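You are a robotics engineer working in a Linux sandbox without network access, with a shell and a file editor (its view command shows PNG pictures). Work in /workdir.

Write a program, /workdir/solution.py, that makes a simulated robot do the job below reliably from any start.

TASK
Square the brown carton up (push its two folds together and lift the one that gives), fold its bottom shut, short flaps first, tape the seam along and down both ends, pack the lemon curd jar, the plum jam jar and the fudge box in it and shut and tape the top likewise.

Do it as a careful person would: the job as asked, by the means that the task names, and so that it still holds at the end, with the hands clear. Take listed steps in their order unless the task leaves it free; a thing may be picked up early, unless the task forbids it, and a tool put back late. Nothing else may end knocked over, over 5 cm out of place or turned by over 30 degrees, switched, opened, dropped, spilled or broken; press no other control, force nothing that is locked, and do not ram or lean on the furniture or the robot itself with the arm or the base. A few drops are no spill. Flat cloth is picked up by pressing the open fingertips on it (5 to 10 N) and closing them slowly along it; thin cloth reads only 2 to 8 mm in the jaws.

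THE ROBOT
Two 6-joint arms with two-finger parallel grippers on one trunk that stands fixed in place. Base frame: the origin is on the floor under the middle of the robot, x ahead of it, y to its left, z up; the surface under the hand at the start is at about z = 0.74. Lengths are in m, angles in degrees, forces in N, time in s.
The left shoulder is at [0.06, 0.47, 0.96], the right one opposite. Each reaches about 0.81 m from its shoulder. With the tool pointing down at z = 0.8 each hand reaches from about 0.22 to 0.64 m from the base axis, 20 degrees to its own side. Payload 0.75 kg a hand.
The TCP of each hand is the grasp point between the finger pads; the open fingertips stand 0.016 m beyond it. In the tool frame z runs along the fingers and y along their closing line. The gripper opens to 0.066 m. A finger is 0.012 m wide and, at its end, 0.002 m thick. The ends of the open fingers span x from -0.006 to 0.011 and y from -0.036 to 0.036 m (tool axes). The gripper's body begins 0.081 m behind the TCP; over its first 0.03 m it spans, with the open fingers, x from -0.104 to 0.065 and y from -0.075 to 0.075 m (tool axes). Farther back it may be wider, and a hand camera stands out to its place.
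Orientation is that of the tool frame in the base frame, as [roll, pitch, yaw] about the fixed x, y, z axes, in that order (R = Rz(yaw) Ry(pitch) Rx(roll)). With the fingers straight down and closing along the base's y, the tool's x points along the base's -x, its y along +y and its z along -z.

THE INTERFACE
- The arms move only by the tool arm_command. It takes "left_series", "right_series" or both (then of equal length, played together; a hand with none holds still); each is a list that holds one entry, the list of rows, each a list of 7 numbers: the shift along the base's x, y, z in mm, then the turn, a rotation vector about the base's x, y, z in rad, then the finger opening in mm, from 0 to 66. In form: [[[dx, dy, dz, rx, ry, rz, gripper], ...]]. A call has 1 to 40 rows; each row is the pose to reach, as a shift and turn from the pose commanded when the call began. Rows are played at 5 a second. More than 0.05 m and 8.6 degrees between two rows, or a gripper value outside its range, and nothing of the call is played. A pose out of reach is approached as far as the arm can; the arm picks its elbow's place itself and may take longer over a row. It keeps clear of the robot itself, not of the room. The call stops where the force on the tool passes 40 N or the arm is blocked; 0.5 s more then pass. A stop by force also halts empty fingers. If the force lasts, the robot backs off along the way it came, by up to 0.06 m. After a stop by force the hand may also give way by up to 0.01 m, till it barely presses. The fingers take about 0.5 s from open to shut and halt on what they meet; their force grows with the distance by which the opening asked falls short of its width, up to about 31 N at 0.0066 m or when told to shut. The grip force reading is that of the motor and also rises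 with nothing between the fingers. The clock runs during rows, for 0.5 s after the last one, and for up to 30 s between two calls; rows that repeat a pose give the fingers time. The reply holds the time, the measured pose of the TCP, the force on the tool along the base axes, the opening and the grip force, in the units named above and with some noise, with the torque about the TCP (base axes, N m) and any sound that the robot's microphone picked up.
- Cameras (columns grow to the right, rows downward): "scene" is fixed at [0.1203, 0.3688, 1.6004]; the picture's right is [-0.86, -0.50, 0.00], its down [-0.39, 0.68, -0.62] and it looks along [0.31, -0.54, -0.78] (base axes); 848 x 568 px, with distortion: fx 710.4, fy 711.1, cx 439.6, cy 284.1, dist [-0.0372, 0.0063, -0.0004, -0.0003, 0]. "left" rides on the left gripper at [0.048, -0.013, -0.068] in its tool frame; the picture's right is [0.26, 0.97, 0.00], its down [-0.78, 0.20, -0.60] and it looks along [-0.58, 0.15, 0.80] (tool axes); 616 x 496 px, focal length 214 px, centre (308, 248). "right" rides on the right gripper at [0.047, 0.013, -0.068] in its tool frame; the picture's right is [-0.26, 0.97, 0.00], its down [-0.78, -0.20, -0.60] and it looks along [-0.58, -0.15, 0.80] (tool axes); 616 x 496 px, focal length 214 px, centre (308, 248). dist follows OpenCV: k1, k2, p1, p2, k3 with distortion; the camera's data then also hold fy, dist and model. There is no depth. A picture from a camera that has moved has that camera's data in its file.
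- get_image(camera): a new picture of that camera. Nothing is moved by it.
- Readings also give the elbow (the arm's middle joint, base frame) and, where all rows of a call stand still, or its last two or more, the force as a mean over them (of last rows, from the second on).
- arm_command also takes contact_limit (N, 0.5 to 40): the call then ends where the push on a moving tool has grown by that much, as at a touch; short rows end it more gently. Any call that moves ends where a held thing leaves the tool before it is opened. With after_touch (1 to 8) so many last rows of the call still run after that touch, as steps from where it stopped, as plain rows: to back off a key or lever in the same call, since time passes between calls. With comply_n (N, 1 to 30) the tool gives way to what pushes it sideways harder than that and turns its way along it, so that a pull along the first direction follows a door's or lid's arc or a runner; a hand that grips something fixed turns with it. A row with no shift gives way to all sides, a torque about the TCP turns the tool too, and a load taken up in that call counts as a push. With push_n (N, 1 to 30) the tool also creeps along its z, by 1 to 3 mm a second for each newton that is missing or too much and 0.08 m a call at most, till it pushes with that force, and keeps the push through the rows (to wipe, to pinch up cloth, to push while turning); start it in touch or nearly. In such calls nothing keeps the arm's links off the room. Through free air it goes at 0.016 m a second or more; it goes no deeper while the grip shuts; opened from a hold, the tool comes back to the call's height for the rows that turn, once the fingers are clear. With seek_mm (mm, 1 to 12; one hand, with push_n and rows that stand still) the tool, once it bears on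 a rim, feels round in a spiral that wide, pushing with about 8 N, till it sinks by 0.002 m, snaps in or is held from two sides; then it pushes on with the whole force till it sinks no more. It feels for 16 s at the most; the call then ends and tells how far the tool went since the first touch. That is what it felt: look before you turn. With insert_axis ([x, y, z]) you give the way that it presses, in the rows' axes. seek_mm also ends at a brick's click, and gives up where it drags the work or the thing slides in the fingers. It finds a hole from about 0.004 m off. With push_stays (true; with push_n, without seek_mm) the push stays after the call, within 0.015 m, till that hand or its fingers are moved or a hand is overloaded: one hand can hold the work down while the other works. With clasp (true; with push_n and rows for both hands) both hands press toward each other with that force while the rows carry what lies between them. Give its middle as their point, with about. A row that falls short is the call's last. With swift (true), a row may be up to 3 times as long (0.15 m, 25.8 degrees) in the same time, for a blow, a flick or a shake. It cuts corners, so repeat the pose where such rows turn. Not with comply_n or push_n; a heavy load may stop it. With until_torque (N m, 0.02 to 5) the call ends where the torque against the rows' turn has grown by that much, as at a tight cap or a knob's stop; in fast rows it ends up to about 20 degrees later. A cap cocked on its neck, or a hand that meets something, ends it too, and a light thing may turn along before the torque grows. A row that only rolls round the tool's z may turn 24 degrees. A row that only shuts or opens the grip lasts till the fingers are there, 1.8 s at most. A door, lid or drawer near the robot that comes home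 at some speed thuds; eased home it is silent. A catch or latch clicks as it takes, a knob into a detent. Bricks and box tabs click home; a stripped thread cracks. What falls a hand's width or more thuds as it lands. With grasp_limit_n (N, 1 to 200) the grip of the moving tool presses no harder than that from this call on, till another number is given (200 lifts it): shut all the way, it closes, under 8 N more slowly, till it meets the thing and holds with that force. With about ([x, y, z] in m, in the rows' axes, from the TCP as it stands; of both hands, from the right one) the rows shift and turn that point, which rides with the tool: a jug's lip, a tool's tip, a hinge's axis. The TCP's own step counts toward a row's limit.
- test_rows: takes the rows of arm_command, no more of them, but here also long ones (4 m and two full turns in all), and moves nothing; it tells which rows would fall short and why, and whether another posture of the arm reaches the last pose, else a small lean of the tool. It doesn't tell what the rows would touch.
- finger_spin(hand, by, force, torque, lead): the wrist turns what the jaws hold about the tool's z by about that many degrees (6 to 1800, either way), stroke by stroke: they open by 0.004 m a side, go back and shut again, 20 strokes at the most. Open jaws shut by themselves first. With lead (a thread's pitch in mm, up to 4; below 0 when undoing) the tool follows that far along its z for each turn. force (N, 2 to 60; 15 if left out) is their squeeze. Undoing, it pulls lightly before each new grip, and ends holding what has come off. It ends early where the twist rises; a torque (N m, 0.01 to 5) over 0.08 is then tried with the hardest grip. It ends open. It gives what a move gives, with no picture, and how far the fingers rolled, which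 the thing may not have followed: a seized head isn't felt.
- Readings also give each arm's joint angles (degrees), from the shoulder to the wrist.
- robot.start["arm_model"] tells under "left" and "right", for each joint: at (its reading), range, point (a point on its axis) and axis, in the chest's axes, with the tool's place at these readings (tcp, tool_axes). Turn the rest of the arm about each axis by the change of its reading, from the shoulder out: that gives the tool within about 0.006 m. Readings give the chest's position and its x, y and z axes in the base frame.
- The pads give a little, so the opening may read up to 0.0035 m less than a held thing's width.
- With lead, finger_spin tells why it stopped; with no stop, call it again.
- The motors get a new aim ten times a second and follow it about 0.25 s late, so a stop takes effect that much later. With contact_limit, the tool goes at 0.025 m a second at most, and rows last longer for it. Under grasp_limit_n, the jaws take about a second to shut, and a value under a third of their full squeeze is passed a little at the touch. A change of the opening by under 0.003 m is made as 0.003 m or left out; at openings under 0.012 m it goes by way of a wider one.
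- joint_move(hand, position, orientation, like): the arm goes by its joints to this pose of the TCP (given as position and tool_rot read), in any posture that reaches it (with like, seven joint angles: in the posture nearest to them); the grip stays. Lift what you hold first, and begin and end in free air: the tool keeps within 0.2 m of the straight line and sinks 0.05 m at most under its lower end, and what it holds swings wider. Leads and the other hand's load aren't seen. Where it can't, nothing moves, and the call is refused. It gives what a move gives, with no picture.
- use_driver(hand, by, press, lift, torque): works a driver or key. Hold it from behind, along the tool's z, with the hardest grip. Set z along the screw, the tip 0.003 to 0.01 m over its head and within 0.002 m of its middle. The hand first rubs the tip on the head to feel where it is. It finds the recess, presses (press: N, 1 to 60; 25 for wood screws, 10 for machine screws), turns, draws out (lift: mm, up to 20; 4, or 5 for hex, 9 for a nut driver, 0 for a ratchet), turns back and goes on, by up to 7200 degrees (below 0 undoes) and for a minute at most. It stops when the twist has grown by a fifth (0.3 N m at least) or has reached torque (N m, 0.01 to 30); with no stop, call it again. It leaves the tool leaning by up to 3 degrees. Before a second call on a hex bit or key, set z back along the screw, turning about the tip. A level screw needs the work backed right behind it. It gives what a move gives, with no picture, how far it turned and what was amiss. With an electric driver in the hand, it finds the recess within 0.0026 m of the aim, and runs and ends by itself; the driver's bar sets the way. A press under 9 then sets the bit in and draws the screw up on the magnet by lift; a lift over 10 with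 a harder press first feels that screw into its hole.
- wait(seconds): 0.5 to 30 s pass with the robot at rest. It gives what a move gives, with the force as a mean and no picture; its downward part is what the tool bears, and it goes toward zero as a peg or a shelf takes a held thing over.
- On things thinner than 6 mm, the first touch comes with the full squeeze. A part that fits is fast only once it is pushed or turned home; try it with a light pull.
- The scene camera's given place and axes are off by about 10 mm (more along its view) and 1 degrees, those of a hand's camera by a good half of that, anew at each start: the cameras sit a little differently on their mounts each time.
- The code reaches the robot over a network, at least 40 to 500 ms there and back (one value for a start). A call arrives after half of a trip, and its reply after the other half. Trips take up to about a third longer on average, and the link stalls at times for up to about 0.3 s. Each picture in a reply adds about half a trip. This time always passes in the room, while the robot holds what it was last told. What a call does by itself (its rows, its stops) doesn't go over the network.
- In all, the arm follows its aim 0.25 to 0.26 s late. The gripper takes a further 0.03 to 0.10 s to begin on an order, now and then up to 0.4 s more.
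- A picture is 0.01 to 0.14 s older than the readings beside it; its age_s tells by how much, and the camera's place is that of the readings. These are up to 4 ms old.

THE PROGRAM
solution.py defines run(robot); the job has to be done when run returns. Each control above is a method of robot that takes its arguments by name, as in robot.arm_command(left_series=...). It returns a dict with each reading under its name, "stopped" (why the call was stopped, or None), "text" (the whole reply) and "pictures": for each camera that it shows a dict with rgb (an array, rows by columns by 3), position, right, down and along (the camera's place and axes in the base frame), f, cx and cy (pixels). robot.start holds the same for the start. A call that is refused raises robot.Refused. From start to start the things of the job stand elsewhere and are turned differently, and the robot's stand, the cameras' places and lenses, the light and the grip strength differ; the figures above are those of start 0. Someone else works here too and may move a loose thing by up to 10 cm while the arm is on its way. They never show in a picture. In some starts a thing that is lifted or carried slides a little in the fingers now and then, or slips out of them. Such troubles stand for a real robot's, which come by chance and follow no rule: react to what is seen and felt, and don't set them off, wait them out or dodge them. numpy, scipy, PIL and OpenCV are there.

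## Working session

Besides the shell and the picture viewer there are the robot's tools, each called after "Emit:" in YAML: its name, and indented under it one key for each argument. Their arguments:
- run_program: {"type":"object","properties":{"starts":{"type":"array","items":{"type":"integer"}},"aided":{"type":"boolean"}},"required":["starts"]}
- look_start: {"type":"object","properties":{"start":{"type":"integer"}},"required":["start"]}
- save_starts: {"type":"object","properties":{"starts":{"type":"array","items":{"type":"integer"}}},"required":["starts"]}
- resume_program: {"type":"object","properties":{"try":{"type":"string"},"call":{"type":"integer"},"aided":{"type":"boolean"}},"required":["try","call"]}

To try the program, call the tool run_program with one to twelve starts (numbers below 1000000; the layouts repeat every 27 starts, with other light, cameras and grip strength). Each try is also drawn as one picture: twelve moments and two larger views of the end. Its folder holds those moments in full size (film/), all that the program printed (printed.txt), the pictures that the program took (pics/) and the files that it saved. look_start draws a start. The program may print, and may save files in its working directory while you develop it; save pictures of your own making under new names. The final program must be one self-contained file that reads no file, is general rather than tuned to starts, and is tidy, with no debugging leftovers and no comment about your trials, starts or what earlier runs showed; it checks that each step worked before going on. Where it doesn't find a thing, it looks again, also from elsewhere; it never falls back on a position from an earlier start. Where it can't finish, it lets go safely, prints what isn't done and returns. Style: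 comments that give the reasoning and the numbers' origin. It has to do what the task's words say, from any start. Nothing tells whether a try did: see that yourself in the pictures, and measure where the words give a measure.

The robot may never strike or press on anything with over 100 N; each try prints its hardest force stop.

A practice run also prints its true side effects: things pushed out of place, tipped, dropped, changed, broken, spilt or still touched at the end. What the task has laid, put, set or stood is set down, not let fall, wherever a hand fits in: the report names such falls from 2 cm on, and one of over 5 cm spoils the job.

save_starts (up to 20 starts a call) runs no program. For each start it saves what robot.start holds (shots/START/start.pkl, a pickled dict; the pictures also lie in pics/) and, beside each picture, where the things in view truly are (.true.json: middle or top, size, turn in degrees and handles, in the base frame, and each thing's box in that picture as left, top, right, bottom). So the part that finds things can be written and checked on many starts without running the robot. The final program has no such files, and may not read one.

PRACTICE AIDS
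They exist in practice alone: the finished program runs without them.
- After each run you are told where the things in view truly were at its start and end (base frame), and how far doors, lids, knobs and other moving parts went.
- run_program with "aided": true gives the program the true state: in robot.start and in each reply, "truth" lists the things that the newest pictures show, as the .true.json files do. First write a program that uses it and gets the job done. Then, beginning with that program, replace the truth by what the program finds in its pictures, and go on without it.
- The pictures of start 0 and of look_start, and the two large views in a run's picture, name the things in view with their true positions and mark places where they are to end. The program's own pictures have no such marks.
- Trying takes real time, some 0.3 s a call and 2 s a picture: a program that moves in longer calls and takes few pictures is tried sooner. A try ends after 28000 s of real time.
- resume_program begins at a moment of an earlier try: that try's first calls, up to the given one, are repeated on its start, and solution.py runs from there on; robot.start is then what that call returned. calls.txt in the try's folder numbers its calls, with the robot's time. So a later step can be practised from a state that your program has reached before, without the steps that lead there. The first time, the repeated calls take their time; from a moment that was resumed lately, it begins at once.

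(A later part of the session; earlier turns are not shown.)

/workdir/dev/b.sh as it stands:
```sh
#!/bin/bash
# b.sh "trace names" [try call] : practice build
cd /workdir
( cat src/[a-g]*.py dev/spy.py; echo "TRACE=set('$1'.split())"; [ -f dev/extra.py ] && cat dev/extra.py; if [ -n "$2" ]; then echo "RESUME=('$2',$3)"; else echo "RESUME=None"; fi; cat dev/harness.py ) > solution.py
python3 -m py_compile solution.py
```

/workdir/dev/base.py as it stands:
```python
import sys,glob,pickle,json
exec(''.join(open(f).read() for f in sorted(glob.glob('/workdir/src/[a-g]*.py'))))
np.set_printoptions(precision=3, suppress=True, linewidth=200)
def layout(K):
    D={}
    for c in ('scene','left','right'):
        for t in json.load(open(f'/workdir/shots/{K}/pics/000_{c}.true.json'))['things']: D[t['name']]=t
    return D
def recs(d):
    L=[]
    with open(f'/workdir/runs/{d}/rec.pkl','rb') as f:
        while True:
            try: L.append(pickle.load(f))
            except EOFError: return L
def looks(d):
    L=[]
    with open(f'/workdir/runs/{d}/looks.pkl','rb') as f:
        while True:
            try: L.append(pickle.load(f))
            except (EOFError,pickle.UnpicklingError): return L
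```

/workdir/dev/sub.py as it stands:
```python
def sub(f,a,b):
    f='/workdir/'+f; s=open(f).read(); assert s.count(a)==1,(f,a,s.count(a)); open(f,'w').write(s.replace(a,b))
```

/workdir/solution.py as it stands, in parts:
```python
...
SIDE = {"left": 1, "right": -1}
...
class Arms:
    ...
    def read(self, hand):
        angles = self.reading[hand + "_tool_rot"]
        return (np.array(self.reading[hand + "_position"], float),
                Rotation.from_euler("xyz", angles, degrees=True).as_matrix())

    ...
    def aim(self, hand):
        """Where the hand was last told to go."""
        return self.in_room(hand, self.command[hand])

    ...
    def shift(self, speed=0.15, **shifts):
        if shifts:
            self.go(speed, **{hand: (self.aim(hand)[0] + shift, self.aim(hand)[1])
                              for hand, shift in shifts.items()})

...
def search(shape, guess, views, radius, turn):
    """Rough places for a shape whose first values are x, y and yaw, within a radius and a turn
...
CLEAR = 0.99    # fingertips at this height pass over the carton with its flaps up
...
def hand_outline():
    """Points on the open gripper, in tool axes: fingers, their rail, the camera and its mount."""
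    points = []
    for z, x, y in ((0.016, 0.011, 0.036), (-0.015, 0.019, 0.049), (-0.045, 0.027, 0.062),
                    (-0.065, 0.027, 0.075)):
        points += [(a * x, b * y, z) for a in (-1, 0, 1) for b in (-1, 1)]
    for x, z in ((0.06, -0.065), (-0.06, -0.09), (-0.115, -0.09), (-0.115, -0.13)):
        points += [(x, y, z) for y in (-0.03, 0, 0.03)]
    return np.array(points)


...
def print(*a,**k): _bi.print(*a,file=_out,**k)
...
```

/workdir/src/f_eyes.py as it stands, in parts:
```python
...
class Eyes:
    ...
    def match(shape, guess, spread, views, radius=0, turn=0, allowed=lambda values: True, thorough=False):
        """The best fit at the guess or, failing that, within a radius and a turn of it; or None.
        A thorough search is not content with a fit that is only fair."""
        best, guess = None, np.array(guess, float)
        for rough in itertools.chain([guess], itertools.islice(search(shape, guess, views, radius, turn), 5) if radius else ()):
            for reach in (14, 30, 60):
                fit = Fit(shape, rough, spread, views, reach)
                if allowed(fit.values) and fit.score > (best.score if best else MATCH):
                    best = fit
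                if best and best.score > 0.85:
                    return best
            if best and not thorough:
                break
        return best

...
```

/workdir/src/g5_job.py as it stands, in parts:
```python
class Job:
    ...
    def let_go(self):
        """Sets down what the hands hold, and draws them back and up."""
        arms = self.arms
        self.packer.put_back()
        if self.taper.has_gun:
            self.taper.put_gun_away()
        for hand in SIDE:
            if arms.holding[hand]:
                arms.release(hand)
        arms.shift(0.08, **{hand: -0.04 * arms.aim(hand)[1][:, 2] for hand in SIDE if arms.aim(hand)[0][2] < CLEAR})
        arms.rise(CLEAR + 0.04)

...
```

```bash
cd /workdir; for s in 1 2 5 10; do echo == $s; grep -v "look carton\|look gun\|good fudge\|NO good LY.*tilt 0\|NO good [fs].*tilt 90" runs/085_start$s/out.txt | sed -n '/LAID first/,$p' | sed 's/look good //; s/ z 0.7.*//' | cut -c1-110 | tail -n +3 | head -32; done
```

```text
== 1
LAID second jar left [0.288 0.126 0.   ] 330 45
[50] LY first jar lrlrlr s0.77 u4 [ 0.567  0.047 -0.561] d[-2 -7] 0 tilt 90
[50] LY second jar lrlrlr s0.87 u2 [  0.285   0.133 -29.151] d[-5 -1] 0 tilt 90
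[52] LY second jar l s0.83 u0 [  0.289   0.125 -30.026] d[-1 -9] 0 tilt 90
[69] second jar l s0.83 u0 [ 0.331  0.118 45.   ] d[0 0] 0 tilt 0
[72] second jar r s0.82 u1 [ 0.328  0.117 45.   ] d[-3 -1] 0 tilt 0
[74] second jar r s0.83 u1 [ 0.33   0.117 45.   ] d[-1 -1] 0 tilt 0
[90] second jar r s0.81 u5 [   0.363   -0.807 -105.   ] d[-14  -8] 0 tilt 0
[92] LY first jar l s0.78 u0 [  0.565   0.045 179.45 ] d[-4 -9] 0 tilt 90
[109] first jar l s0.86 u2 [   0.331    0.117 -120.   ] d[ -1 -10] 0 tilt 0
[112] first jar r s0.82 u0 [   0.328    0.127 -120.   ] d[-4  0] 0 tilt 0
[114] first jar r s0.83 u1 [   0.33     0.124 -120.   ] d[-2 -3] 0 tilt 0
[131] second jar r s0.82 u3 [   0.359   -0.814 -105.   ] d[-18 -15] 0 tilt 0
[131] first jar r s0.82 u3 [  0.474  -0.699 120.   ] d[ -9 -11] 0 tilt 0
[172] first jar r s0.83 u4 [  0.485  -0.695 120.   ] d[ 2 -7] 0 tilt 0
[172] second jar r s0.74 u0 [   0.368   -0.807 -105.   ] d[-9 -8] 0 tilt 0
CLEARED
END {} 289.1 {'left': array([ 0.454,  0.355,  0.   , -1.172,  1.034,  0.818,  6.275]), 'right': array([ 0.056,
== 2
[28] second jar l s0.87 u0 [ 0.341  0.066 45.   ] d[ 8 -1] 0 tilt 0
LAID second jar left [ 0.33  -0.055  0.   ] 90 45
[51] LY first jar lrlrlr s0.77 u10 [ 0.432 -0.828 31.191] d[  9 -10] 0 tilt 90
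[51] second jar lrlrlr s0.67 u26 [ 0.321 -0.059  0.   ] d[-2 -9] 0 tilt 90
[51] LY second jar lrlrlr s0.69 u4 [ 0.325 -0.045 89.114] d[2 5] 0 tilt 90
[53] LY second jar l s0.74 u1 [ 0.329 -0.05  89.163] d[6 0] 0 tilt 90
[70] second jar l s0.88 u1 [  0.33   -0.061 -90.   ] d[ 6 -2] 0 tilt 0
[73] second jar r s0.81 u6 [  0.334  -0.06  -90.   ] d[10 -1] 0 tilt 0
[75] second jar r s0.83 u1 [  0.335  -0.06  -90.   ] d[11 -1] 0 tilt 0
[91] LY first jar r s0.72 u2 [ 0.432 -0.818 31.807] d[9 0] 0 tilt 90
[91] second jar r s0.83 u1 [  0.359  -0.922 150.   ] d[ 0 -7] 0 tilt 0
[93] second jar r s0.72 u0 [  0.358  -0.924 150.   ] d[-1 -9] 0 tilt 0
[93] LY first jar r s0.81 u1 [ 0.424 -0.823 29.803] d[ 1 -5] 0 tilt 90
[110] NO good second jar r s0.00 u0 [  0.358  -0.924 150.   ] d[-1 -9] 0 tilt 0
[110] first jar r s0.83 u3 [ 0.476 -0.814 30.   ] d[ 6 -6] 0 tilt 0
[150] first jar r s0.82 u2 [ 0.48  -0.814 30.   ] d[10 -6] 0 tilt 0
[150] second jar r s0.78 u1 [  0.362  -0.928 150.   ] d[  3 -13] 0 tilt 0
CLEARED
END {} 265.3 {'left': array([-1.347, -0.454,  0.   ,  0.068,  2.518, -0.039,  0.204]), 'right': array([-0.605,
== 5
lay trouble the second jar is not where it was
[36] LY first jar lrlrlr s0.81 u7 [  0.632   0.112 -64.661] d[19 17] 0 tilt 90
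[36] second jar lrlrlr s0.85 u1 [ 0.28   0.142 45.   ] d[ 0 15] 0 tilt 0
[38] second jar l s0.76 u0 [  0.272   0.133 165.   ] d[-8  6] 0 tilt 0
LAID second jar left [0.28  0.142 0.   ] 330 45
[64] LY first jar lrlrlr s0.76 u2 [  0.621   0.106 118.663] d[ 8 11] 0 tilt 90
[64] LY second jar lrlrlr s0.83 u1 [  0.277   0.145 -29.545] d[-2 10] 0 tilt 90
[67] LY second jar r s0.87 u1 [  0.276   0.139 -29.107] d[-3  4] 0 tilt 90
[69] LY second jar r s0.75 u0 [  0.277   0.141 -30.984] d[-2  6] 0 tilt 90
[89] LY second jar l s0.74 u0 [  0.28    0.14  -28.839] d[1 5] 0 tilt 90
[100] TROUBLE in ['put', 'move_good', 'clear_goods'] 1175 a pose was out of reach
Trouble: a pose was out of reach
[103] TROUBLE in ['let_go', 'work'] 1973 a pose was out of reach
Trouble: a pose was out of reach
[104] TROUBLE in ['let_go', 'work'] 1973 a pose was out of reach
Trouble: a pose was out of reach
[115] LY first jar lrlrlr s0.75 u4 [  0.628   0.105 117.904] d[15 10] 0 tilt 90
[115] second jar lrlrlr s0.94 u2 [ 0.323 -0.022  0.   ] d[1 9] 0 tilt 0
[118] second jar r s0.82 u5 [ 0.326 -0.025  0.   ] d[4 6] 0 tilt 0
[120] second jar r s0.83 u0 [ 0.327 -0.025  0.   ] d[5 6] 0 tilt 0
[136] second jar r s0.83 u2 [  0.463  -0.716 -90.   ] d[11  1] 0 tilt 0
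[138] LY first jar l s0.81 u1 [  0.613   0.103 118.159] d[0 8] 0 tilt 90
[158] first jar l s0.87 u0 [   0.329   -0.013 -105.   ] d[-3  0] 0 tilt 0
[161] first jar r s0.84 u1 [   0.338   -0.004 -105.   ] d[6 9] 0 tilt 0
[163] first jar r s0.83 u0 [   0.338   -0.005 -105.   ] d[6 8] 0 tilt 0
[179] NO good second jar r s0.55 u0 [  0.464  -0.713 -90.   ] d[12  4] 0 tilt 0
[179] first jar r s0.83 u1 [  0.349  -0.711 150.   ] d[10  1] 0 tilt 0
CLEARED
END {} 281.9 {'left': array([ 0.256, -0.568,  0.   , -0.726, -2.269,  2.309,  0.697]), 'right': array([ 0.065,
== 10
[27] second jar l s0.87 u0 [ 0.339  0.157 60.   ] d[11 -3] 0 tilt 0
LAID second jar left [0.335 0.152 0.   ] 60 45
[51] first jar lrlrlr s0.69 u3 [0.454 0.2   0.   ] d[-18 -41] 0 tilt 90
[51] LY first jar lrlrlr s0.79 u2 [ 0.483  0.245 59.97 ] d[11  4] 0 tilt 90
[51] second jar lrlrlr s0.69 u4 [0.454 0.2   0.   ] d[-18 -41] 0 tilt 90
[51] NO good LY second jar lrlrlr s0.52 u6 [  0.338   0.151 -30.865] d[ 6 -6] 0 tilt 90
[53] LY first jar l s0.80 u0 [   0.481    0.244 -120.846] d[9 3] 0 tilt 90
[55] NO good LY first jar l s0.57 u0 [ 0.482  0.246 60.231] d[10  5] 0 tilt 90
[71] LY first jar l s0.68 u1 [ 0.469  0.24  97.722] d[-3 -1] 0 tilt 90
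Trouble: the first jar is not where it was
[82] LY first jar lrlrlr s0.80 u6 [   0.485    0.242 -119.669] d[13  1] 0 tilt 90
[82] LY second jar lrlrlr s0.71 u2 [ 0.34   0.159 60.667] d[8 2] 0 tilt 90
[85] LY first jar r s0.71 u0 [   0.48     0.232 -121.628] d[ 8 -9] 0 tilt 90
[85] LY second jar r s0.66 u0 [ 0.341  0.148 63.758] d[ 9 -9] 0 tilt 90
[87] LY first jar r s0.74 u0 [   0.485    0.236 -126.995] d[13 -5] 0 tilt 90
[87] NO good LY second jar r s0.00 u0 [ 0.341  0.148 63.758] d[ 9 -9] 0 tilt 90
[104] LY first jar l s0.75 u1 [   0.49     0.24  -123.581] d[18 -1] 0 tilt 90
[104] LY second jar l s0.81 u0 [ 0.34   0.154 59.768] d[ 8 -3] 0 tilt 90
[122] second jar l s0.83 u0 [  0.496  -0.033 -75.   ] d[  9 -12] 0 tilt 0
[125] second jar r s0.83 u2 [  0.502  -0.02  -75.   ] d[15  1] 0 tilt 0
[127] second jar r s0.83 u0 [  0.503  -0.02  -75.   ] d[16  1] 0 tilt 0
[142] second jar r s0.82 u2 [   0.472   -0.698 -150.   ] d[10 -3] 0 tilt 0
[144] LY first jar l s0.74 u1 [   0.479    0.239 -120.16 ] d[ 7 -2] 0 tilt 90
[146] LY first jar l s0.75 u1 [ 0.479  0.238 59.871] d[ 7 -3] 0 tilt 90
[163] first jar l s0.84 u0 [  0.495  -0.025 -30.   ] d[12 -6] 0 tilt 0
[166] first jar r s0.83 u0 [  0.5    -0.017 -30.   ] d[17  2] 0 tilt 0
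[168] first jar r s0.84 u1 [  0.499  -0.019 -30.   ] d[16  0] 0 tilt 0
[182] second jar r s0.83 u1 [   0.476   -0.698 -150.   ] d[14 -3] 0 tilt 0
[182] first jar r s0.83 u2 [   0.358   -0.696 -135.   ] d[ 9 -2] 0 tilt 0
CLEARED
END {} 269.4 {'left': array([-0.262, -0.28 ,  0.   , -0.007,  1.482, -2.139, -2.032]), 'right': array([-0.328,
```

```bash
cd /workdir; python3 - <<E
exec(open('/workdir/dev/base.py').read())
R=recs('085_start5')
for k in range(96,107):
    nm,kw,r=R[k]
    if nm=='arm_command': print(k,[l[:170] for l in r['text'].splitlines() if 'reach' in l], list(kw), r['left_joint angles'],r['left_position'],r['left_tool_rot'],r['left_gripper_width'])
E
sed -n 1170,1177p runs/085_start5/solution.py
```

```text
96 [] ['left_series'] [77.8, 41.3, 0.0, 80.0, -61.4, 61.0, 109.8] [0.3231, -0.0239, 0.8687] [-178.6, 52.5, 179.5] 0.0516
97 [] ['left_series'] [77.8, 51.5, 0.0, 80.8, -66.9, 56.8, 121.0] [0.3224, -0.0156, 0.7758] [-179.6, 52.4, 179.3] 0.0516
98 [] ['left_series'] [77.8, 52.7, 0.0, 77.9, -66.4, 57.2, 119.1] [0.3249, -0.026, 0.7775] [-179.6, 52.6, 178.7] 0.0516
99 [] ['left_series'] [77.8, 54.6, 0.0, 77.0, -67.1, 57.1, 120.5] [0.3257, -0.0264, 0.7653] [-179.3, 52.8, 179.3] 0.0516
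100 ["left hand out of reach, approached as far as the arm can: row 1 (row 1: the arm would meet the robot's body; short by 0.005 m and 0.0 degrees)"] ['left_series'] [77.8, 54.7, 0.0, 76.8, -67.2, 57.1, 120.7] [0.3257, -0.027, 0.7651] [-179.1, 52.9, 179.5] 0.0516
101 [] ['left_series'] [77.8, 54.7, 0.0, 76.8, -67.0, 57.1, 120.4] [0.3254, -0.0269, 0.7649] [-179.3, 52.8, 179.3] 0.0658
102 [] ['grasp_limit_n', 'left_series'] [77.8, 54.7, 0.0, 76.8, -67.0, 57.1, 120.4] [0.3254, -0.0269, 0.765] [-179.3, 52.8, 179.3] 0.0658
103 ["left hand out of reach, approached as far as the arm can: row 2 (row 2: the arm would meet the robot's body; short by 0.015 m and 0.0 degrees)"] ['left_series', 'right_series'] [77.8, 54.5, 0.0, 77.2, -66.9, 57.3, 120.5] [0.325, -0.0247, 0.7653] [-179.6, 52.7, 179.4] 0.0658
104 ["left hand out of reach, approached as far as the arm can: row 1 (row 1: the arm would meet the robot's body; short by 0.013 m and 0.0 degrees)"] ['left_series', 'right_series'] [77.8, 54.5, 0.0, 77.3, -66.9, 57.3, 120.6] [0.3249, -0.0245, 0.7654] [-179.6, 52.7, 179.3] 0.0658
105 [] ['left_series', 'right_series'] [82.6, 51.2, 0.0, 80.1, -64.6, 60.3, 120.7] [0.2826, -0.0274, 0.7827] [179.3, 52.7, 177.2] 0.0658
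106 [] ['left_series', 'right_series'] [82.7, 32.6, 0.0, 67.4, -54.1, 76.4, 91.1] [0.2839, -0.0396, 1.0081] [178.4, 53.0, 175.8] 0.0658
        arms = self.arms
        arms.swing(**{hand: raised(pose, 0.11)})
        arms.go(0.12, **{hand: raised(pose, 0.02)})
        arms.settle(1, **{hand: raised(pose, 0.02)})
        self.taken = None
        arms.set_down(hand, 0.02)
        arms.release(hand)
        arms.shift(0.12, **{hand: 0.1 * Z})
```

```bash
cd /workdir; cat > /tmp/ed.py <<'E'
exec(open('dev/sub.py').read())
sub('src/g1_goods.py','''fingers, their rail, the camera and its mount."""''','''fingers, their rail, the camera, its mount and the wrist."""''')
sub('src/g1_goods.py','(-0.115, -0.13)):','(-0.115, -0.13), (0.06, -0.2), (-0.06, -0.2)):')
sub('src/g5_job.py','''        arms.shift(0.08, **{hand: -0.04 * arms.aim(hand)[1][:, 2] for hand in SIDE if arms.aim(hand)[0][2] < CLEAR})
''','''        with contextlib.suppress(Trouble):    # a hand that cannot go back goes straight up
            arms.shift(0.08, **{hand: -0.04 * arms.aim(hand)[1][:, 2] for hand in SIDE if arms.aim(hand)[0][2] < CLEAR})
''')
sub('src/f_eyes.py','''        for rough in itertools.chain([guess], itertools.islice(search(shape, guess, views, radius, turn), 5) if radius else ()):
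''','''        places = filter(allowed, search(shape, guess, views, radius, turn) if radius else ())
        for rough in itertools.chain([guess], itertools.islice(places, 5)):
''')
E
python3 /tmp/ed.py; python3 dev/dry.py all | grep -v "is taped" | cut -c1-200 | tail -12; mv dev/extra.py dev/extra_lay2.py; rm -rf /tmp/src_085; cp -r src /tmp/src_085; cat src/[a-g]*.py > solution.py; python3 -m py_compile solution.py
```

```text
7 705; <8 right fudge box off 0.030 tilt 45 to [ 0.36 -0.8 ]>
25 666; <26 left fudge box off 0.015 tilt 40 to [0.33  0.108]>
26 745; 
r pick:1150<move_good:1207 q2 [(8, 4)]
r pick:1155<move_good:1207 q2 [(8, 4)]
l pick:1150<move_good:1207 q2 [(26, 5)]
l pick:1155<move_good:1207 q2 [(26, 5)]
```

```bash
cd /workdir; bash dev/b.sh none; cat dev/s.sh
```

```text
#!/bin/bash
# s.sh RUNPREFIX : short summary of each start
for d in /workdir/runs/$1_start*; do echo "== $(basename $d)"; grep -a "STRIP\|^Trouble\|^Once\|TROUBLE\|NO \|^END\|Not done\|Error\|thud\|not seen" $d/out.txt | grep -av "^Trouble: stopped\|NO good" | sed -e "s/ {'left': array.*//" -e 's/(the readings.*//' | cut -c1-170 | head -${2:-14}; done
```

Emit:
run_program:
  starts: [12,13,14,15,16,17,18]
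  aided: true

```text
start 12: the program ran to its end; ended at 821 s after 443 calls; force stops 0; side effects: none; picture: runs/086_start12/film.png
truly, at the start (base frame, m): brown carton middle [0.416, -0.105, 0.742], turned -90.0 degrees; lemon curd jar middle [0.307, 0.171, 0.772], turned 22.0 degrees; brown carton inside top [0.374, -0.105, 0.818], turned -90.0 degrees; plum jam jar middle [0.58, 0.116, 0.772], turned -16.0 degrees; fudge box middle [0.404, 0.079, 0.757], turned 103.0 degrees; brown carton back bottom flap middle [0.33, -0.255, 0.751], turned to 0.0 degrees (shut 90.0, open 0.0); brown carton back wall middle [0.416, -0.255, 0.751], turned to 178.0 degrees (shut 90.0, open 0.0); brown carton right bottom flap middle [0.334, -0.285, 0.744], turned to -0.0 degrees (shut 90.0, open 0.0); brown carton front bottom flap middle [0.33, -0.105, 0.742], turned to 0.0 degrees (shut 90.0, open 0.0); brown carton right wall middle [0.416, -0.285, 0.744], turned to 2.0 degrees (shut 90.0, open 0.0); brown carton left bottom flap middle [0.334, -0.075, 0.748], turned to 0.0 degrees (shut 90.0, open 0.0); brown carton left wall middle [0.416, -0.075, 0.748], turned to 2.0 degrees (shut 90.0, open 0.0); brown carton back top flap middle [0.502, -0.255, 0.751], turned to 0.0 degrees (shut 90.0, open 0.0); brown carton right top flap middle [0.498, -0.285, 0.744], turned to -0.0 degrees (shut 90.0, open 0.0); brown carton front top flap middle [0.502, -0.105, 0.742], turned to 0.0 degrees (shut 90.0, open 0.0); brown carton left top flap middle [0.498, -0.075, 0.748], turned to 0.0 degrees (shut 90.0, open 0.0)
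truly, at the end (base frame, m): brown carton middle [0.35, -0.156, 0.79], turned 155.0 degrees; red tape gun middle [0.442, -0.504, 0.769], turned 10.0 degrees; brown carton front top flap middle [0.366, -0.121, 0.838], turned to 90.3 degrees (shut 90.0, open 0.0); brown carton left top flap middle [0.442, -0.116, 0.829], turned to 97.3 degrees (shut 90.0, open 0.0); brown carton right top flap middle [0.318, -0.055, 0.834], turned to 90.0 degrees (shut 90.0, open 0.0); brown carton left wall middle [0.477, -0.13, 0.79], turned to 87.4 degrees (shut 90.0, open 0.0); brown carton back top flap middle [0.393, -0.049, 0.838], turned to 90.3 degrees (shut 90.0, open 0.0)
truly, parts that move: brown carton back bottom flap turns from 90 (shut) to 0 (open) degrees: 0 at the start, 0 to 90.5 on the way, 90 at the end; brown carton back wall turns from 90 (shut) to 0 (open) degrees: 178 at the start, 45 to 178 on the way, 92.6 at the end; brown carton right bottom flap turns from 90 (shut) to 0 (open) degrees: -0 at the start, -0 to 166.3 on the way, 89.7 at the end; brown carton front bottom flap turns from 90 (shut) to 0 (open) degrees: 0 at the start, -1.7 to 90.5 on the way, 90 at the end; brown carton right wall turns from 90 (shut) to 0 (open) degrees: 2 at the start, 2 to 135 on the way, 87.4 at the end; brown carton left bottom flap turns from 90 (shut) to 0 (open) degrees: 0 at the start, 0 to 167.6 on the way, 89.9 at the end; brown carton left wall turns from 90 (shut) to 0 (open) degrees: 2 at the start, 2 to 135 on the way, 87.4 at the end; brown carton back top flap turns from 90 (shut) to 0 (open) degrees: 0 at the start, -62.4 to 90.3 on the way, 90.3 at the end

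start 13: the program ran to its end; ended at 508 s after 236 calls; force stops 0; side effects: none; picture: runs/086_start13/film.png
truly, at the start (base frame, m): brown carton middle [0.472, -0.096, 0.742], turned -91.0 degrees; lemon curd jar middle [0.579, 0.043, 0.772], turned 123.0 degrees; brown carton inside top [0.43, -0.095, 0.818], turned -91.0 degrees; plum jam jar middle [0.304, 0.055, 0.772], turned 7.0 degrees; fudge box middle [0.456, 0.077, 0.757], turned -31.0 degrees; brown carton back wall middle [0.469, -0.246, 0.751], turned to 178.0 degrees (shut 90.0, open 0.0); brown carton back bottom flap middle [0.383, -0.244, 0.751], turned to 0.0 degrees (shut 90.0, open 0.0); brown carton back top flap middle [0.555, -0.248, 0.751], turned to 0.0 degrees (shut 90.0, open 0.0); brown carton front bottom flap middle [0.386, -0.095, 0.742], turned to 0.0 degrees (shut 90.0, open 0.0); brown carton left wall middle [0.472, -0.066, 0.748], turned to 2.0 degrees (shut 90.0, open 0.0); brown carton front top flap middle [0.558, -0.098, 0.742], turned to 0.0 degrees (shut 90.0, open 0.0); brown carton left bottom flap middle [0.39, -0.065, 0.748], turned to 0.0 degrees (shut 90.0, open 0.0); brown carton left top flap middle [0.555, -0.068, 0.748], turned to 0.0 degrees (shut 90.0, open 0.0); red tape gun middle [0.478, -0.551, 0.769], turned 15.0 degrees
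truly, at the end (base frame, m): brown carton middle [0.359, 0.002, 0.742], turned -59.0 degrees; lemon curd jar middle [0.371, -0.738, 0.772], turned -43.0 degrees; plum jam jar middle [0.368, -0.849, 0.772], turned -113.0 degrees; fudge box middle [0.479, -0.736, 0.757], turned -163.0 degrees; red tape gun middle [0.478, -0.551, 0.769], turned 15.0 degrees; brown carton right bottom flap middle [0.349, -0.144, 0.817], turned to -0.0 degrees (shut 90.0, open 0.0); brown carton back bottom flap middle [0.299, -0.066, 0.893], turned to 0.0 degrees (shut 90.0, open 0.0); brown carton left top flap middle [0.382, 0.124, 0.818], turned to 0.0 degrees (shut 90.0, open 0.0); brown carton right wall middle [0.42, -0.102, 0.817], turned to 79.2 degrees (shut 90.0, open 0.0); brown carton left wall middle [0.311, 0.082, 0.818], turned to 79.2 degrees (shut 90.0, open 0.0); brown carton back wall middle [0.373, -0.022, 0.893], turned to 100.8 degrees (shut 90.0, open 0.0); brown carton left bottom flap middle [0.24, 0.04, 0.818], turned to 0.0 degrees (shut 90.0, open 0.0)
truly, parts that move: brown carton back wall turns from 90 (shut) to 0 (open) degrees: 178 at the start, 45 to 178 on the way, 100.8 at the end; brown carton back bottom flap turns from 90 (shut) to 0 (open) degrees: 0 at the start, 0 to 0 on the way, 0 at the end; brown carton back top flap turns from 90 (shut) to 0 (open) degrees: 0 at the start, 0 to 0 on the way, 0 at the end; brown carton front bottom flap turns from 90 (shut) to 0 (open) degrees: 0 at the start, 0 to 0.6 on the way, 0.6 at the end; brown carton left wall turns from 90 (shut) to 0 (open) degrees: 2 at the start, 2 to 135 on the way, 79.2 at the end; brown carton front top flap turns from 90 (shut) to 0 (open) degrees: 0 at the start, 0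 to 1.6 on the way, 1.2 at the end; brown carton left bottom flap turns from 90 (shut) to 0 (open) degrees: 0 at the start, 0 to 0 on the way, 0 at the end; brown carton left top flap turns from 90 (shut) to 0 (open) degrees: 0 at the start, 0 to 0 on the way, 0 at the end

start 14: the program ran to its end; ended at 889 s after 458 calls; force stops 0; side effects: none; picture: runs/086_start14/film.png
truly, at the start (base frame, m): brown carton middle [0.439, -0.082, 0.742], turned -60.0 degrees; lemon curd jar middle [0.297, 0.113, 0.772], turned -104.0 degrees; brown carton inside top [0.402, -0.103, 0.818], turned -60.0 degrees; plum jam jar middle [0.597, 0.179, 0.772], turned -116.0 degrees; fudge box middle [0.477, 0.142, 0.757], turned 82.0 degrees; brown carton left bottom flap middle [0.352, -0.097, 0.748], turned to 0.0 degrees (shut 90.0, open 0.0); brown carton front bottom flap middle [0.364, -0.125, 0.742], turned to 0.0 degrees (shut 90.0, open 0.0); brown carton left wall middle [0.423, -0.056, 0.748], turned to 2.0 degrees (shut 90.0, open 0.0); brown carton back bottom flap middle [0.439, -0.255, 0.751], turned to 0.0 degrees (shut 90.0, open 0.0); brown carton left top flap middle [0.495, -0.014, 0.748], turned to 0.0 degrees (shut 90.0, open 0.0); brown carton front top flap middle [0.513, -0.038, 0.742], turned to 0.0 degrees (shut 90.0, open 0.0); brown carton back wall middle [0.514, -0.211, 0.751], turned to 178.0 degrees (shut 90.0, open 0.0); brown carton right bottom flap middle [0.458, -0.279, 0.744], turned to -0.0 degrees (shut 90.0, open 0.0); brown carton right wall middle [0.529, -0.238, 0.744], turned to 2.0 degrees (shut 90.0, open 0.0); brown carton back top flap middle [0.589, -0.168, 0.751], turned to 0.0 degrees (shut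 90.0, open 0.0); brown carton right top flap middle [0.6, -0.196, 0.744], turned to -0.0 degrees (shut 90.0, open 0.0)
truly, at the end (base frame, m): brown carton middle [0.339, -0.161, 0.79], turned 154.0 degrees; red tape gun middle [0.442, -0.44, 0.769], turned -8.0 degrees; brown carton front top flap middle [0.355, -0.127, 0.838], turned to 90.3 degrees (shut 90.0, open 0.0); brown carton left top flap middle [0.431, -0.123, 0.83], turned to 96.0 degrees (shut 90.0, open 0.0); brown carton left wall middle [0.466, -0.138, 0.79], turned to 87.7 degrees (shut 90.0, open 0.0); brown carton right top flap middle [0.309, -0.059, 0.834], turned to 90.0 degrees (shut 90.0, open 0.0); brown carton back top flap middle [0.384, -0.055, 0.838], turned to 90.3 degrees (shut 90.0, open 0.0)
truly, parts that move: brown carton left bottom flap turns from 90 (shut) to 0 (open) degrees: 0 at the start, 0 to 167.4 on the way, 89.7 at the end; brown carton front bottom flap turns from 90 (shut) to 0 (open) degrees: 0 at the start, -2.1 to 90.5 on the way, 90 at the end; brown carton left wall turns from 90 (shut) to 0 (open) degrees: 2 at the start, 2 to 135 on the way, 87.7 at the end; brown carton back bottom flap turns from 90 (shut) to 0 (open) degrees: 0 at the start, 0 to 90.4 on the way, 90 at the end; brown carton left top flap turns from 90 (shut) to 0 (open) degrees: 0 at the start, 0 to 166.8 on the way, 96 at the end; brown carton front top flap turns from 90 (shut) to 0 (open) degrees: 0 at the start, -65.6 to 90.4 on the way, 90.3 at the end; brown carton back wall turns from 90 (shut) to 0 (open) degrees: 178 at the start, 45 to 178 on the way, 92.3 at the end; brown carton right bottom flap turns from 90 (shut) to 0 (open) degrees: -0 at the start, -0 to 168.5 on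 the way, 89.7 at the end

start 15: the program ran to its end; ended at 896 s after 483 calls; force stops 0; side effects: none; picture: runs/086_start15/film.png
truly, at the start (base frame, m): brown carton middle [0.458, -0.095, 0.742], turned -125.0 degrees; lemon curd jar middle [0.602, 0.172, 0.772], turned -7.0 degrees; brown carton inside top [0.424, -0.071, 0.818], turned -125.0 degrees; plum jam jar middle [0.312, 0.163, 0.772], turned 52.0 degrees; fudge box middle [0.501, 0.075, 0.757], turned -19.0 degrees; brown carton back bottom flap middle [0.302, -0.169, 0.751], turned to 0.0 degrees (shut 90.0, open 0.0); brown carton left bottom flap middle [0.407, -0.023, 0.748], turned to 0.0 degrees (shut 90.0, open 0.0); brown carton right bottom flap middle [0.288, -0.196, 0.744], turned to -0.0 degrees (shut 90.0, open 0.0); brown carton front bottom flap middle [0.387, -0.046, 0.742], turned to 0.0 degrees (shut 90.0, open 0.0); brown carton back wall middle [0.373, -0.218, 0.751], turned to 178.0 degrees (shut 90.0, open 0.0); brown carton right wall middle [0.356, -0.243, 0.744], turned to 2.0 degrees (shut 90.0, open 0.0); brown carton left wall middle [0.475, -0.07, 0.748], turned to 2.0 degrees (shut 90.0, open 0.0); brown carton back top flap middle [0.444, -0.267, 0.751], turned to 0.0 degrees (shut 90.0, open 0.0); brown carton right top flap middle [0.423, -0.29, 0.744], turned to -0.0 degrees (shut 90.0, open 0.0); brown carton left top flap middle [0.543, -0.117, 0.748], turned to 0.0 degrees (shut 90.0, open 0.0); brown carton front top flap middle [0.529, -0.144, 0.742], turned to 0.0 degrees (shut 90.0, open 0.0)
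truly, at the end (base frame, m): brown carton middle [0.347, -0.159, 0.79], turned 156.0 degrees; red tape gun middle [0.509, -0.511, 0.769], turned 21.0 degrees; brown carton front top flap middle [0.362, -0.124, 0.838], turned to 90.3 degrees (shut 90.0, open 0.0); brown carton left top flap middle [0.437, -0.117, 0.83], turned to 96.1 degrees (shut 90.0, open 0.0); brown carton right top flap middle [0.312, -0.059, 0.834], turned to 90.0 degrees (shut 90.0, open 0.0); brown carton left wall middle [0.473, -0.13, 0.79], turned to 87.4 degrees (shut 90.0, open 0.0); brown carton back top flap middle [0.387, -0.051, 0.838], turned to 90.3 degrees (shut 90.0, open 0.0)
truly, parts that move: brown carton back bottom flap turns from 90 (shut) to 0 (open) degrees: 0 at the start, 0 to 90.4 on the way, 90 at the end; brown carton left bottom flap turns from 90 (shut) to 0 (open) degrees: 0 at the start, 0 to 169.3 on the way, 89.7 at the end; brown carton right bottom flap turns from 90 (shut) to 0 (open) degrees: -0 at the start, -0 to 165.1 on the way, 89.7 at the end; brown carton front bottom flap turns from 90 (shut) to 0 (open) degrees: 0 at the start, -2.8 to 90.4 on the way, 90 at the end; brown carton back wall turns from 90 (shut) to 0 (open) degrees: 178 at the start, 45 to 178 on the way, 92.6 at the end; brown carton right wall turns from 90 (shut) to 0 (open) degrees: 2 at the start, 2 to 135 on the way, 87.4 at the end; brown carton left wall turns from 90 (shut) to 0 (open) degrees: 2 at the start, 2 to 135 on the way, 87.4 at the end; brown carton back top flap turns from 90 (shut) to 0 (open) degrees: 0 at the start, -59.3 to 90.3 on the way, 90.3 at the end

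start 16: the program ran to its end; ended at 1020 s after 499 calls; force stops 0; side effects: none; picture: runs/086_start16/film.png
truly, at the start (base frame, m): brown carton middle [0.483, -0.08, 0.742], turned -82.0 degrees; lemon curd jar middle [0.656, 0.095, 0.772], turned -22.0 degrees; brown carton inside top [0.442, -0.086, 0.818], turned -82.0 degrees; plum jam jar middle [0.71, 0.211, 0.772], turned -115.0 degrees; fudge box middle [0.548, 0.095, 0.757], turned -179.0 degrees; brown carton left bottom flap middle [0.397, -0.062, 0.748], turned to 0.0 degrees (shut 90.0, open 0.0); brown carton front bottom flap middle [0.398, -0.092, 0.742], turned to 0.0 degrees (shut 90.0, open 0.0); brown carton back bottom flap middle [0.42, -0.24, 0.751], turned to 0.0 degrees (shut 90.0, open 0.0); brown carton left wall middle [0.479, -0.05, 0.748], turned to 2.0 degrees (shut 90.0, open 0.0); brown carton back wall middle [0.505, -0.228, 0.751], turned to 178.0 degrees (shut 90.0, open 0.0); brown carton left top flap middle [0.56, -0.038, 0.748], turned to 0.0 degrees (shut 90.0, open 0.0); brown carton front top flap middle [0.569, -0.067, 0.742], turned to 0.0 degrees (shut 90.0, open 0.0); brown carton back top flap middle [0.59, -0.215, 0.751], turned to 0.0 degrees (shut 90.0, open 0.0)
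truly, at the end (base frame, m): brown carton middle [0.339, -0.163, 0.79], turned 154.0 degrees; brown carton front top flap middle [0.356, -0.128, 0.838], turned to 90.2 degrees (shut 90.0, open 0.0); brown carton left top flap middle [0.431, -0.125, 0.828], turned to 99.2 degrees (shut 90.0, open 0.0); brown carton left wall middle [0.466, -0.14, 0.79], turned to 87.4 degrees (shut 90.0, open 0.0); brown carton right top flap middle [0.309, -0.06, 0.834], turned to 90.0 degrees (shut 90.0, open 0.0); brown carton back top flap middle [0.384, -0.056, 0.838], turned to 90.3 degrees (shut 90.0, open 0.0); red tape gun middle [0.634, -0.443, 0.769], turned 9.0 degrees; brown carton right wall middle [0.275, -0.045, 0.79], turned to 87.4 degrees (shut 90.0, open 0.0)
truly, parts that move: brown carton left bottom flap turns from 90 (shut) to 0 (open) degrees: 0 at the start, 0 to 169 on the way, 89.8 at the end; brown carton front bottom flap turns from 90 (shut) to 0 (open) degrees: 0 at the start, -1.5 to 90.5 on the way, 90 at the end; brown carton back bottom flap turns from 90 (shut) to 0 (open) degrees: 0 at the start, 0 to 90.4 on the way, 90 at the end; brown carton left wall turns from 90 (shut) to 0 (open) degrees: 2 at the start, 2 to 135 on the way, 87.4 at the end; brown carton back wall turns from 90 (shut) to 0 (open) degrees: 178 at the start, 45 to 178 on the way, 92.6 at the end; brown carton left top flap turns from 90 (shut) to 0 (open) degrees: 0 at the start, 0 to 168.5 on the way, 99.2 at the end; brown carton front top flap turns from 90 (shut) to 0 (open) degrees: 0 at the start, -65.2 to 90.4 on the way, 90.2 at the end; brown carton back top flap turns from 90 (shut) to 0 (open) degrees: 0 at the start, -57.1 to 90.3 on the way, 90.3 at the end

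start 17: the program ran to its end; ended at 748 s after 468 calls; force stops 0; side effects: none; picture: runs/086_start17/film.png
truly, at the start (base frame, m): brown carton middle [0.365, -0.152, 0.742], turned -105.0 degrees; lemon curd jar middle [0.379, 0.16, 0.772], turned -44.0 degrees; brown carton inside top [0.324, -0.142, 0.818], turned -105.0 degrees; plum jam jar middle [0.384, 0.062, 0.772], turned -90.0 degrees; fudge box middle [0.614, 0.129, 0.757], turned -30.0 degrees; brown carton left wall middle [0.373, -0.123, 0.748], turned to 2.0 degrees (shut 90.0, open 0.0); brown carton left bottom flap middle [0.293, -0.102, 0.748], turned to 0.0 degrees (shut 90.0, open 0.0); brown carton front bottom flap middle [0.281, -0.13, 0.742], turned to 0.0 degrees (shut 90.0, open 0.0); brown carton left top flap middle [0.452, -0.145, 0.748], turned to 0.0 degrees (shut 90.0, open 0.0); brown carton front top flap middle [0.448, -0.175, 0.742], turned to 0.0 degrees (shut 90.0, open 0.0); brown carton back wall middle [0.326, -0.297, 0.751], turned to 178.0 degrees (shut 90.0, open 0.0); brown carton back bottom flap middle [0.243, -0.275, 0.751], turned to 0.0 degrees (shut 90.0, open 0.0); brown carton back top flap middle [0.41, -0.319, 0.751], turned to 0.0 degrees (shut 90.0, open 0.0); red tape gun middle [0.453, -0.507, 0.769], turned 19.0 degrees
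truly, at the end (base frame, m): brown carton middle [0.35, -0.155, 0.79], turned 155.0 degrees; red tape gun middle [0.454, -0.502, 0.769], turned 20.0 degrees; brown carton front top flap middle [0.366, -0.12, 0.838], turned to 90.3 degrees (shut 90.0, open 0.0); brown carton left top flap middle [0.442, -0.114, 0.829], turned to 97.1 degrees (shut 90.0, open 0.0); brown carton right top flap middle [0.318, -0.054, 0.834], turned to 90.0 degrees (shut 90.0, open 0.0); brown carton left wall middle [0.477, -0.128, 0.79], turned to 87.4 degrees (shut 90.0, open 0.0); brown carton back top flap middle [0.393, -0.047, 0.838], turned to 90.3 degrees (shut 90.0, open 0.0)
truly, parts that move: brown carton left wall turns from 90 (shut) to 0 (open) degrees: 2 at the start, 2 to 135 on the way, 87.4 at the end; brown carton left bottom flap turns from 90 (shut) to 0 (open) degrees: 0 at the start, 0 to 168.9 on the way, 89.8 at the end; brown carton front bottom flap turns from 90 (shut) to 0 (open) degrees: 0 at the start, -2.4 to 90.5 on the way, 90 at the end; brown carton left top flap turns from 90 (shut) to 0 (open) degrees: 0 at the start, 0 to 167.1 on the way, 97.1 at the end; brown carton front top flap turns from 90 (shut) to 0 (open) degrees: 0 at the start, -66.7 to 90.4 on the way, 90.3 at the end; brown carton back wall turns from 90 (shut) to 0 (open) degrees: 178 at the start, 45 to 178 on the way, 92.6 at the end; brown carton back bottom flap turns from 90 (shut) to 0 (open) degrees: 0 at the start, 0 to 90.4 on the way, 90 at the end; brown carton back top flap turns from 90 (shut) to 0 (open) degrees: 0 at the start, -52.6 to 90.4 on the way, 90.3 at the end

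start 18: the program ran to its end; ended at 832 s after 479 calls; force stops 0; side effects: none; picture: runs/086_start18/film.png
truly, at the start (base frame, m): brown carton middle [0.348, -0.078, 0.742], turned -97.0 degrees; lemon curd jar middle [0.304, 0.158, 0.772], turned 63.0 degrees; brown carton inside top [0.306, -0.073, 0.818], turned -97.0 degrees; plum jam jar middle [0.636, 0.065, 0.772], turned -89.0 degrees; fudge box middle [0.428, 0.147, 0.757], turned 65.0 degrees; brown carton left bottom flap middle [0.27, -0.039, 0.748], turned to 0.0 degrees (shut 90.0, open 0.0); brown carton front bottom flap middle [0.262, -0.068, 0.742], turned to 0.0 degrees (shut 90.0, open 0.0); brown carton left wall middle [0.352, -0.049, 0.748], turned to 2.0 degrees (shut 90.0, open 0.0); brown carton back bottom flap middle [0.244, -0.217, 0.751], turned to 0.0 degrees (shut 90.0, open 0.0); brown carton back wall middle [0.33, -0.227, 0.751], turned to 178.0 degrees (shut 90.0, open 0.0); brown carton left top flap middle [0.434, -0.059, 0.748], turned to 0.0 degrees (shut 90.0, open 0.0); brown carton front top flap middle [0.434, -0.089, 0.742], turned to 0.0 degrees (shut 90.0, open 0.0); brown carton right wall middle [0.326, -0.257, 0.744], turned to 2.0 degrees (shut 90.0, open 0.0); brown carton back top flap middle [0.416, -0.238, 0.751], turned to 0.0 degrees (shut 90.0, open 0.0)
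truly, at the end (base frame, m): brown carton middle [0.351, -0.159, 0.79], turned 157.0 degrees; red tape gun middle [0.501, -0.466, 0.769], turned 9.0 degrees; brown carton front top flap middle [0.366, -0.124, 0.838], turned to 90.3 degrees (shut 90.0, open 0.0); brown carton left top flap middle [0.441, -0.115, 0.831], turned to 94.3 degrees (shut 90.0, open 0.0); brown carton right top flap middle [0.315, -0.06, 0.834], turned to 90.0 degrees (shut 90.0, open 0.0); brown carton left wall middle [0.477, -0.128, 0.79], turned to 87.8 degrees (shut 90.0, open 0.0); brown carton back top flap middle [0.39, -0.051, 0.838], turned to 90.3 degrees (shut 90.0, open 0.0); brown carton right wall middle [0.279, -0.047, 0.79], turned to 87.8 degrees (shut 90.0, open 0.0)
truly, parts that move: brown carton left bottom flap turns from 90 (shut) to 0 (open) degrees: 0 at the start, 0 to 168.7 on the way, 89.7 at the end; brown carton front bottom flap turns from 90 (shut) to 0 (open) degrees: 0 at the start, -1.6 to 90.4 on the way, 90 at the end; brown carton left wall turns from 90 (shut) to 0 (open) degrees: 2 at the start, 2 to 135 on the way, 87.8 at the end; brown carton back bottom flap turns from 90 (shut) to 0 (open) degrees: 0 at the start, 0 to 90.4 on the way, 90 at the end; brown carton back wall turns from 90 (shut) to 0 (open) degrees: 178 at the start, 45 to 178 on the way, 92.2 at the end; brown carton left top flap turns from 90 (shut) to 0 (open) degrees: 0 at the start, 0 to 166.3 on the way, 94.3 at the end; brown carton front top flap turns from 90 (shut) to 0 (open) degrees: 0 at the start, -62.9 to 90.4 on the way, 90.3 at the end; brown carton right wall turns from 90 (shut) to 0 (open) degrees: 2 at the start, 2 to 135 on the way, 87.8 at the end
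```

```bash
cd /workdir; bash dev/s.sh 086 12
```

```text
== 086_start12
[231] STRIP near ..5##### ############99998877 99999611 far
[380] NO roller  l s0.60 u0 [ 3 -2  8  0  0  0] 
[440] STRIP near 78889### ###########998877778 88899### far
END {'bottom': True, 'top': True} 821.0
== 086_start13
Trouble: the carton is not where it was
[143] NO carton flat lrlrlr s0.12 u91 [  0.406  -0.034 -64.366] d[ 40 -24] -5.0 ang [ 1  0 -1  0  0] | C[0.359, 0.002, 0.742] y-59 t0 lw=79 ftf=1 
[145] TROUBLE in ['quarter_turn', 'stand_bottom_up', 'work'] 1457 a pose was out of reach
Trouble: a pose was out of reach
[157] TROUBLE in ['quarter_turn', 'stand_bottom_up', 'work'] 1456 a pose was out of reach
Trouble: a pose was out of reach
[168] TROUBLE in ['quarter_turn', 'stand_bottom_up', 'work'] 1456 a pose was out of reach
Trouble: a pose was out of reach
[179] TROUBLE in ['quarter_turn', 'stand_bottom_up', 'work'] 1456 a pose was out of reach
Trouble: a pose was out of reach
[190] TROUBLE in ['quarter_turn', 'stand_bottom_up', 'work'] 1456 a pose was out of reach
Trouble: a pose was out of reach
== 086_start14
[249] STRIP near ..7##### #############9999887 997764.. far
[455] STRIP near 8999#### #########99998887767 77889### far
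END {'bottom': True, 'top': True} 889.1
== 086_start15
Trouble: the fudge box is not where it was
[268] STRIP near ..6##### ###########998887788 99888621 far
[480] STRIP near 77889### #######9999999987888 89999### far
END {'bottom': True, 'top': True} 896.1
== 086_start16
Trouble: the fudge box is not where it was
[286] STRIP near ..9##### ##################98 788886.. far
[496] STRIP near ######## #############9998887 887899## far
END {'bottom': True, 'top': True} 1019.9
== 086_start17
[259] STRIP near ..8##### ###########999988777 99999611 far
[465] STRIP near 77889### ########999988777777 88899### far
END {'bottom': True, 'top': True} 748.0
== 086_start18
Trouble: the fudge box is not where it was
[267] STRIP near ..9##### ############99988876 8888751. far
[476] STRIP near 88889### #########99988887777 778899## far
END {'bottom': True, 'top': True} 831.6
```

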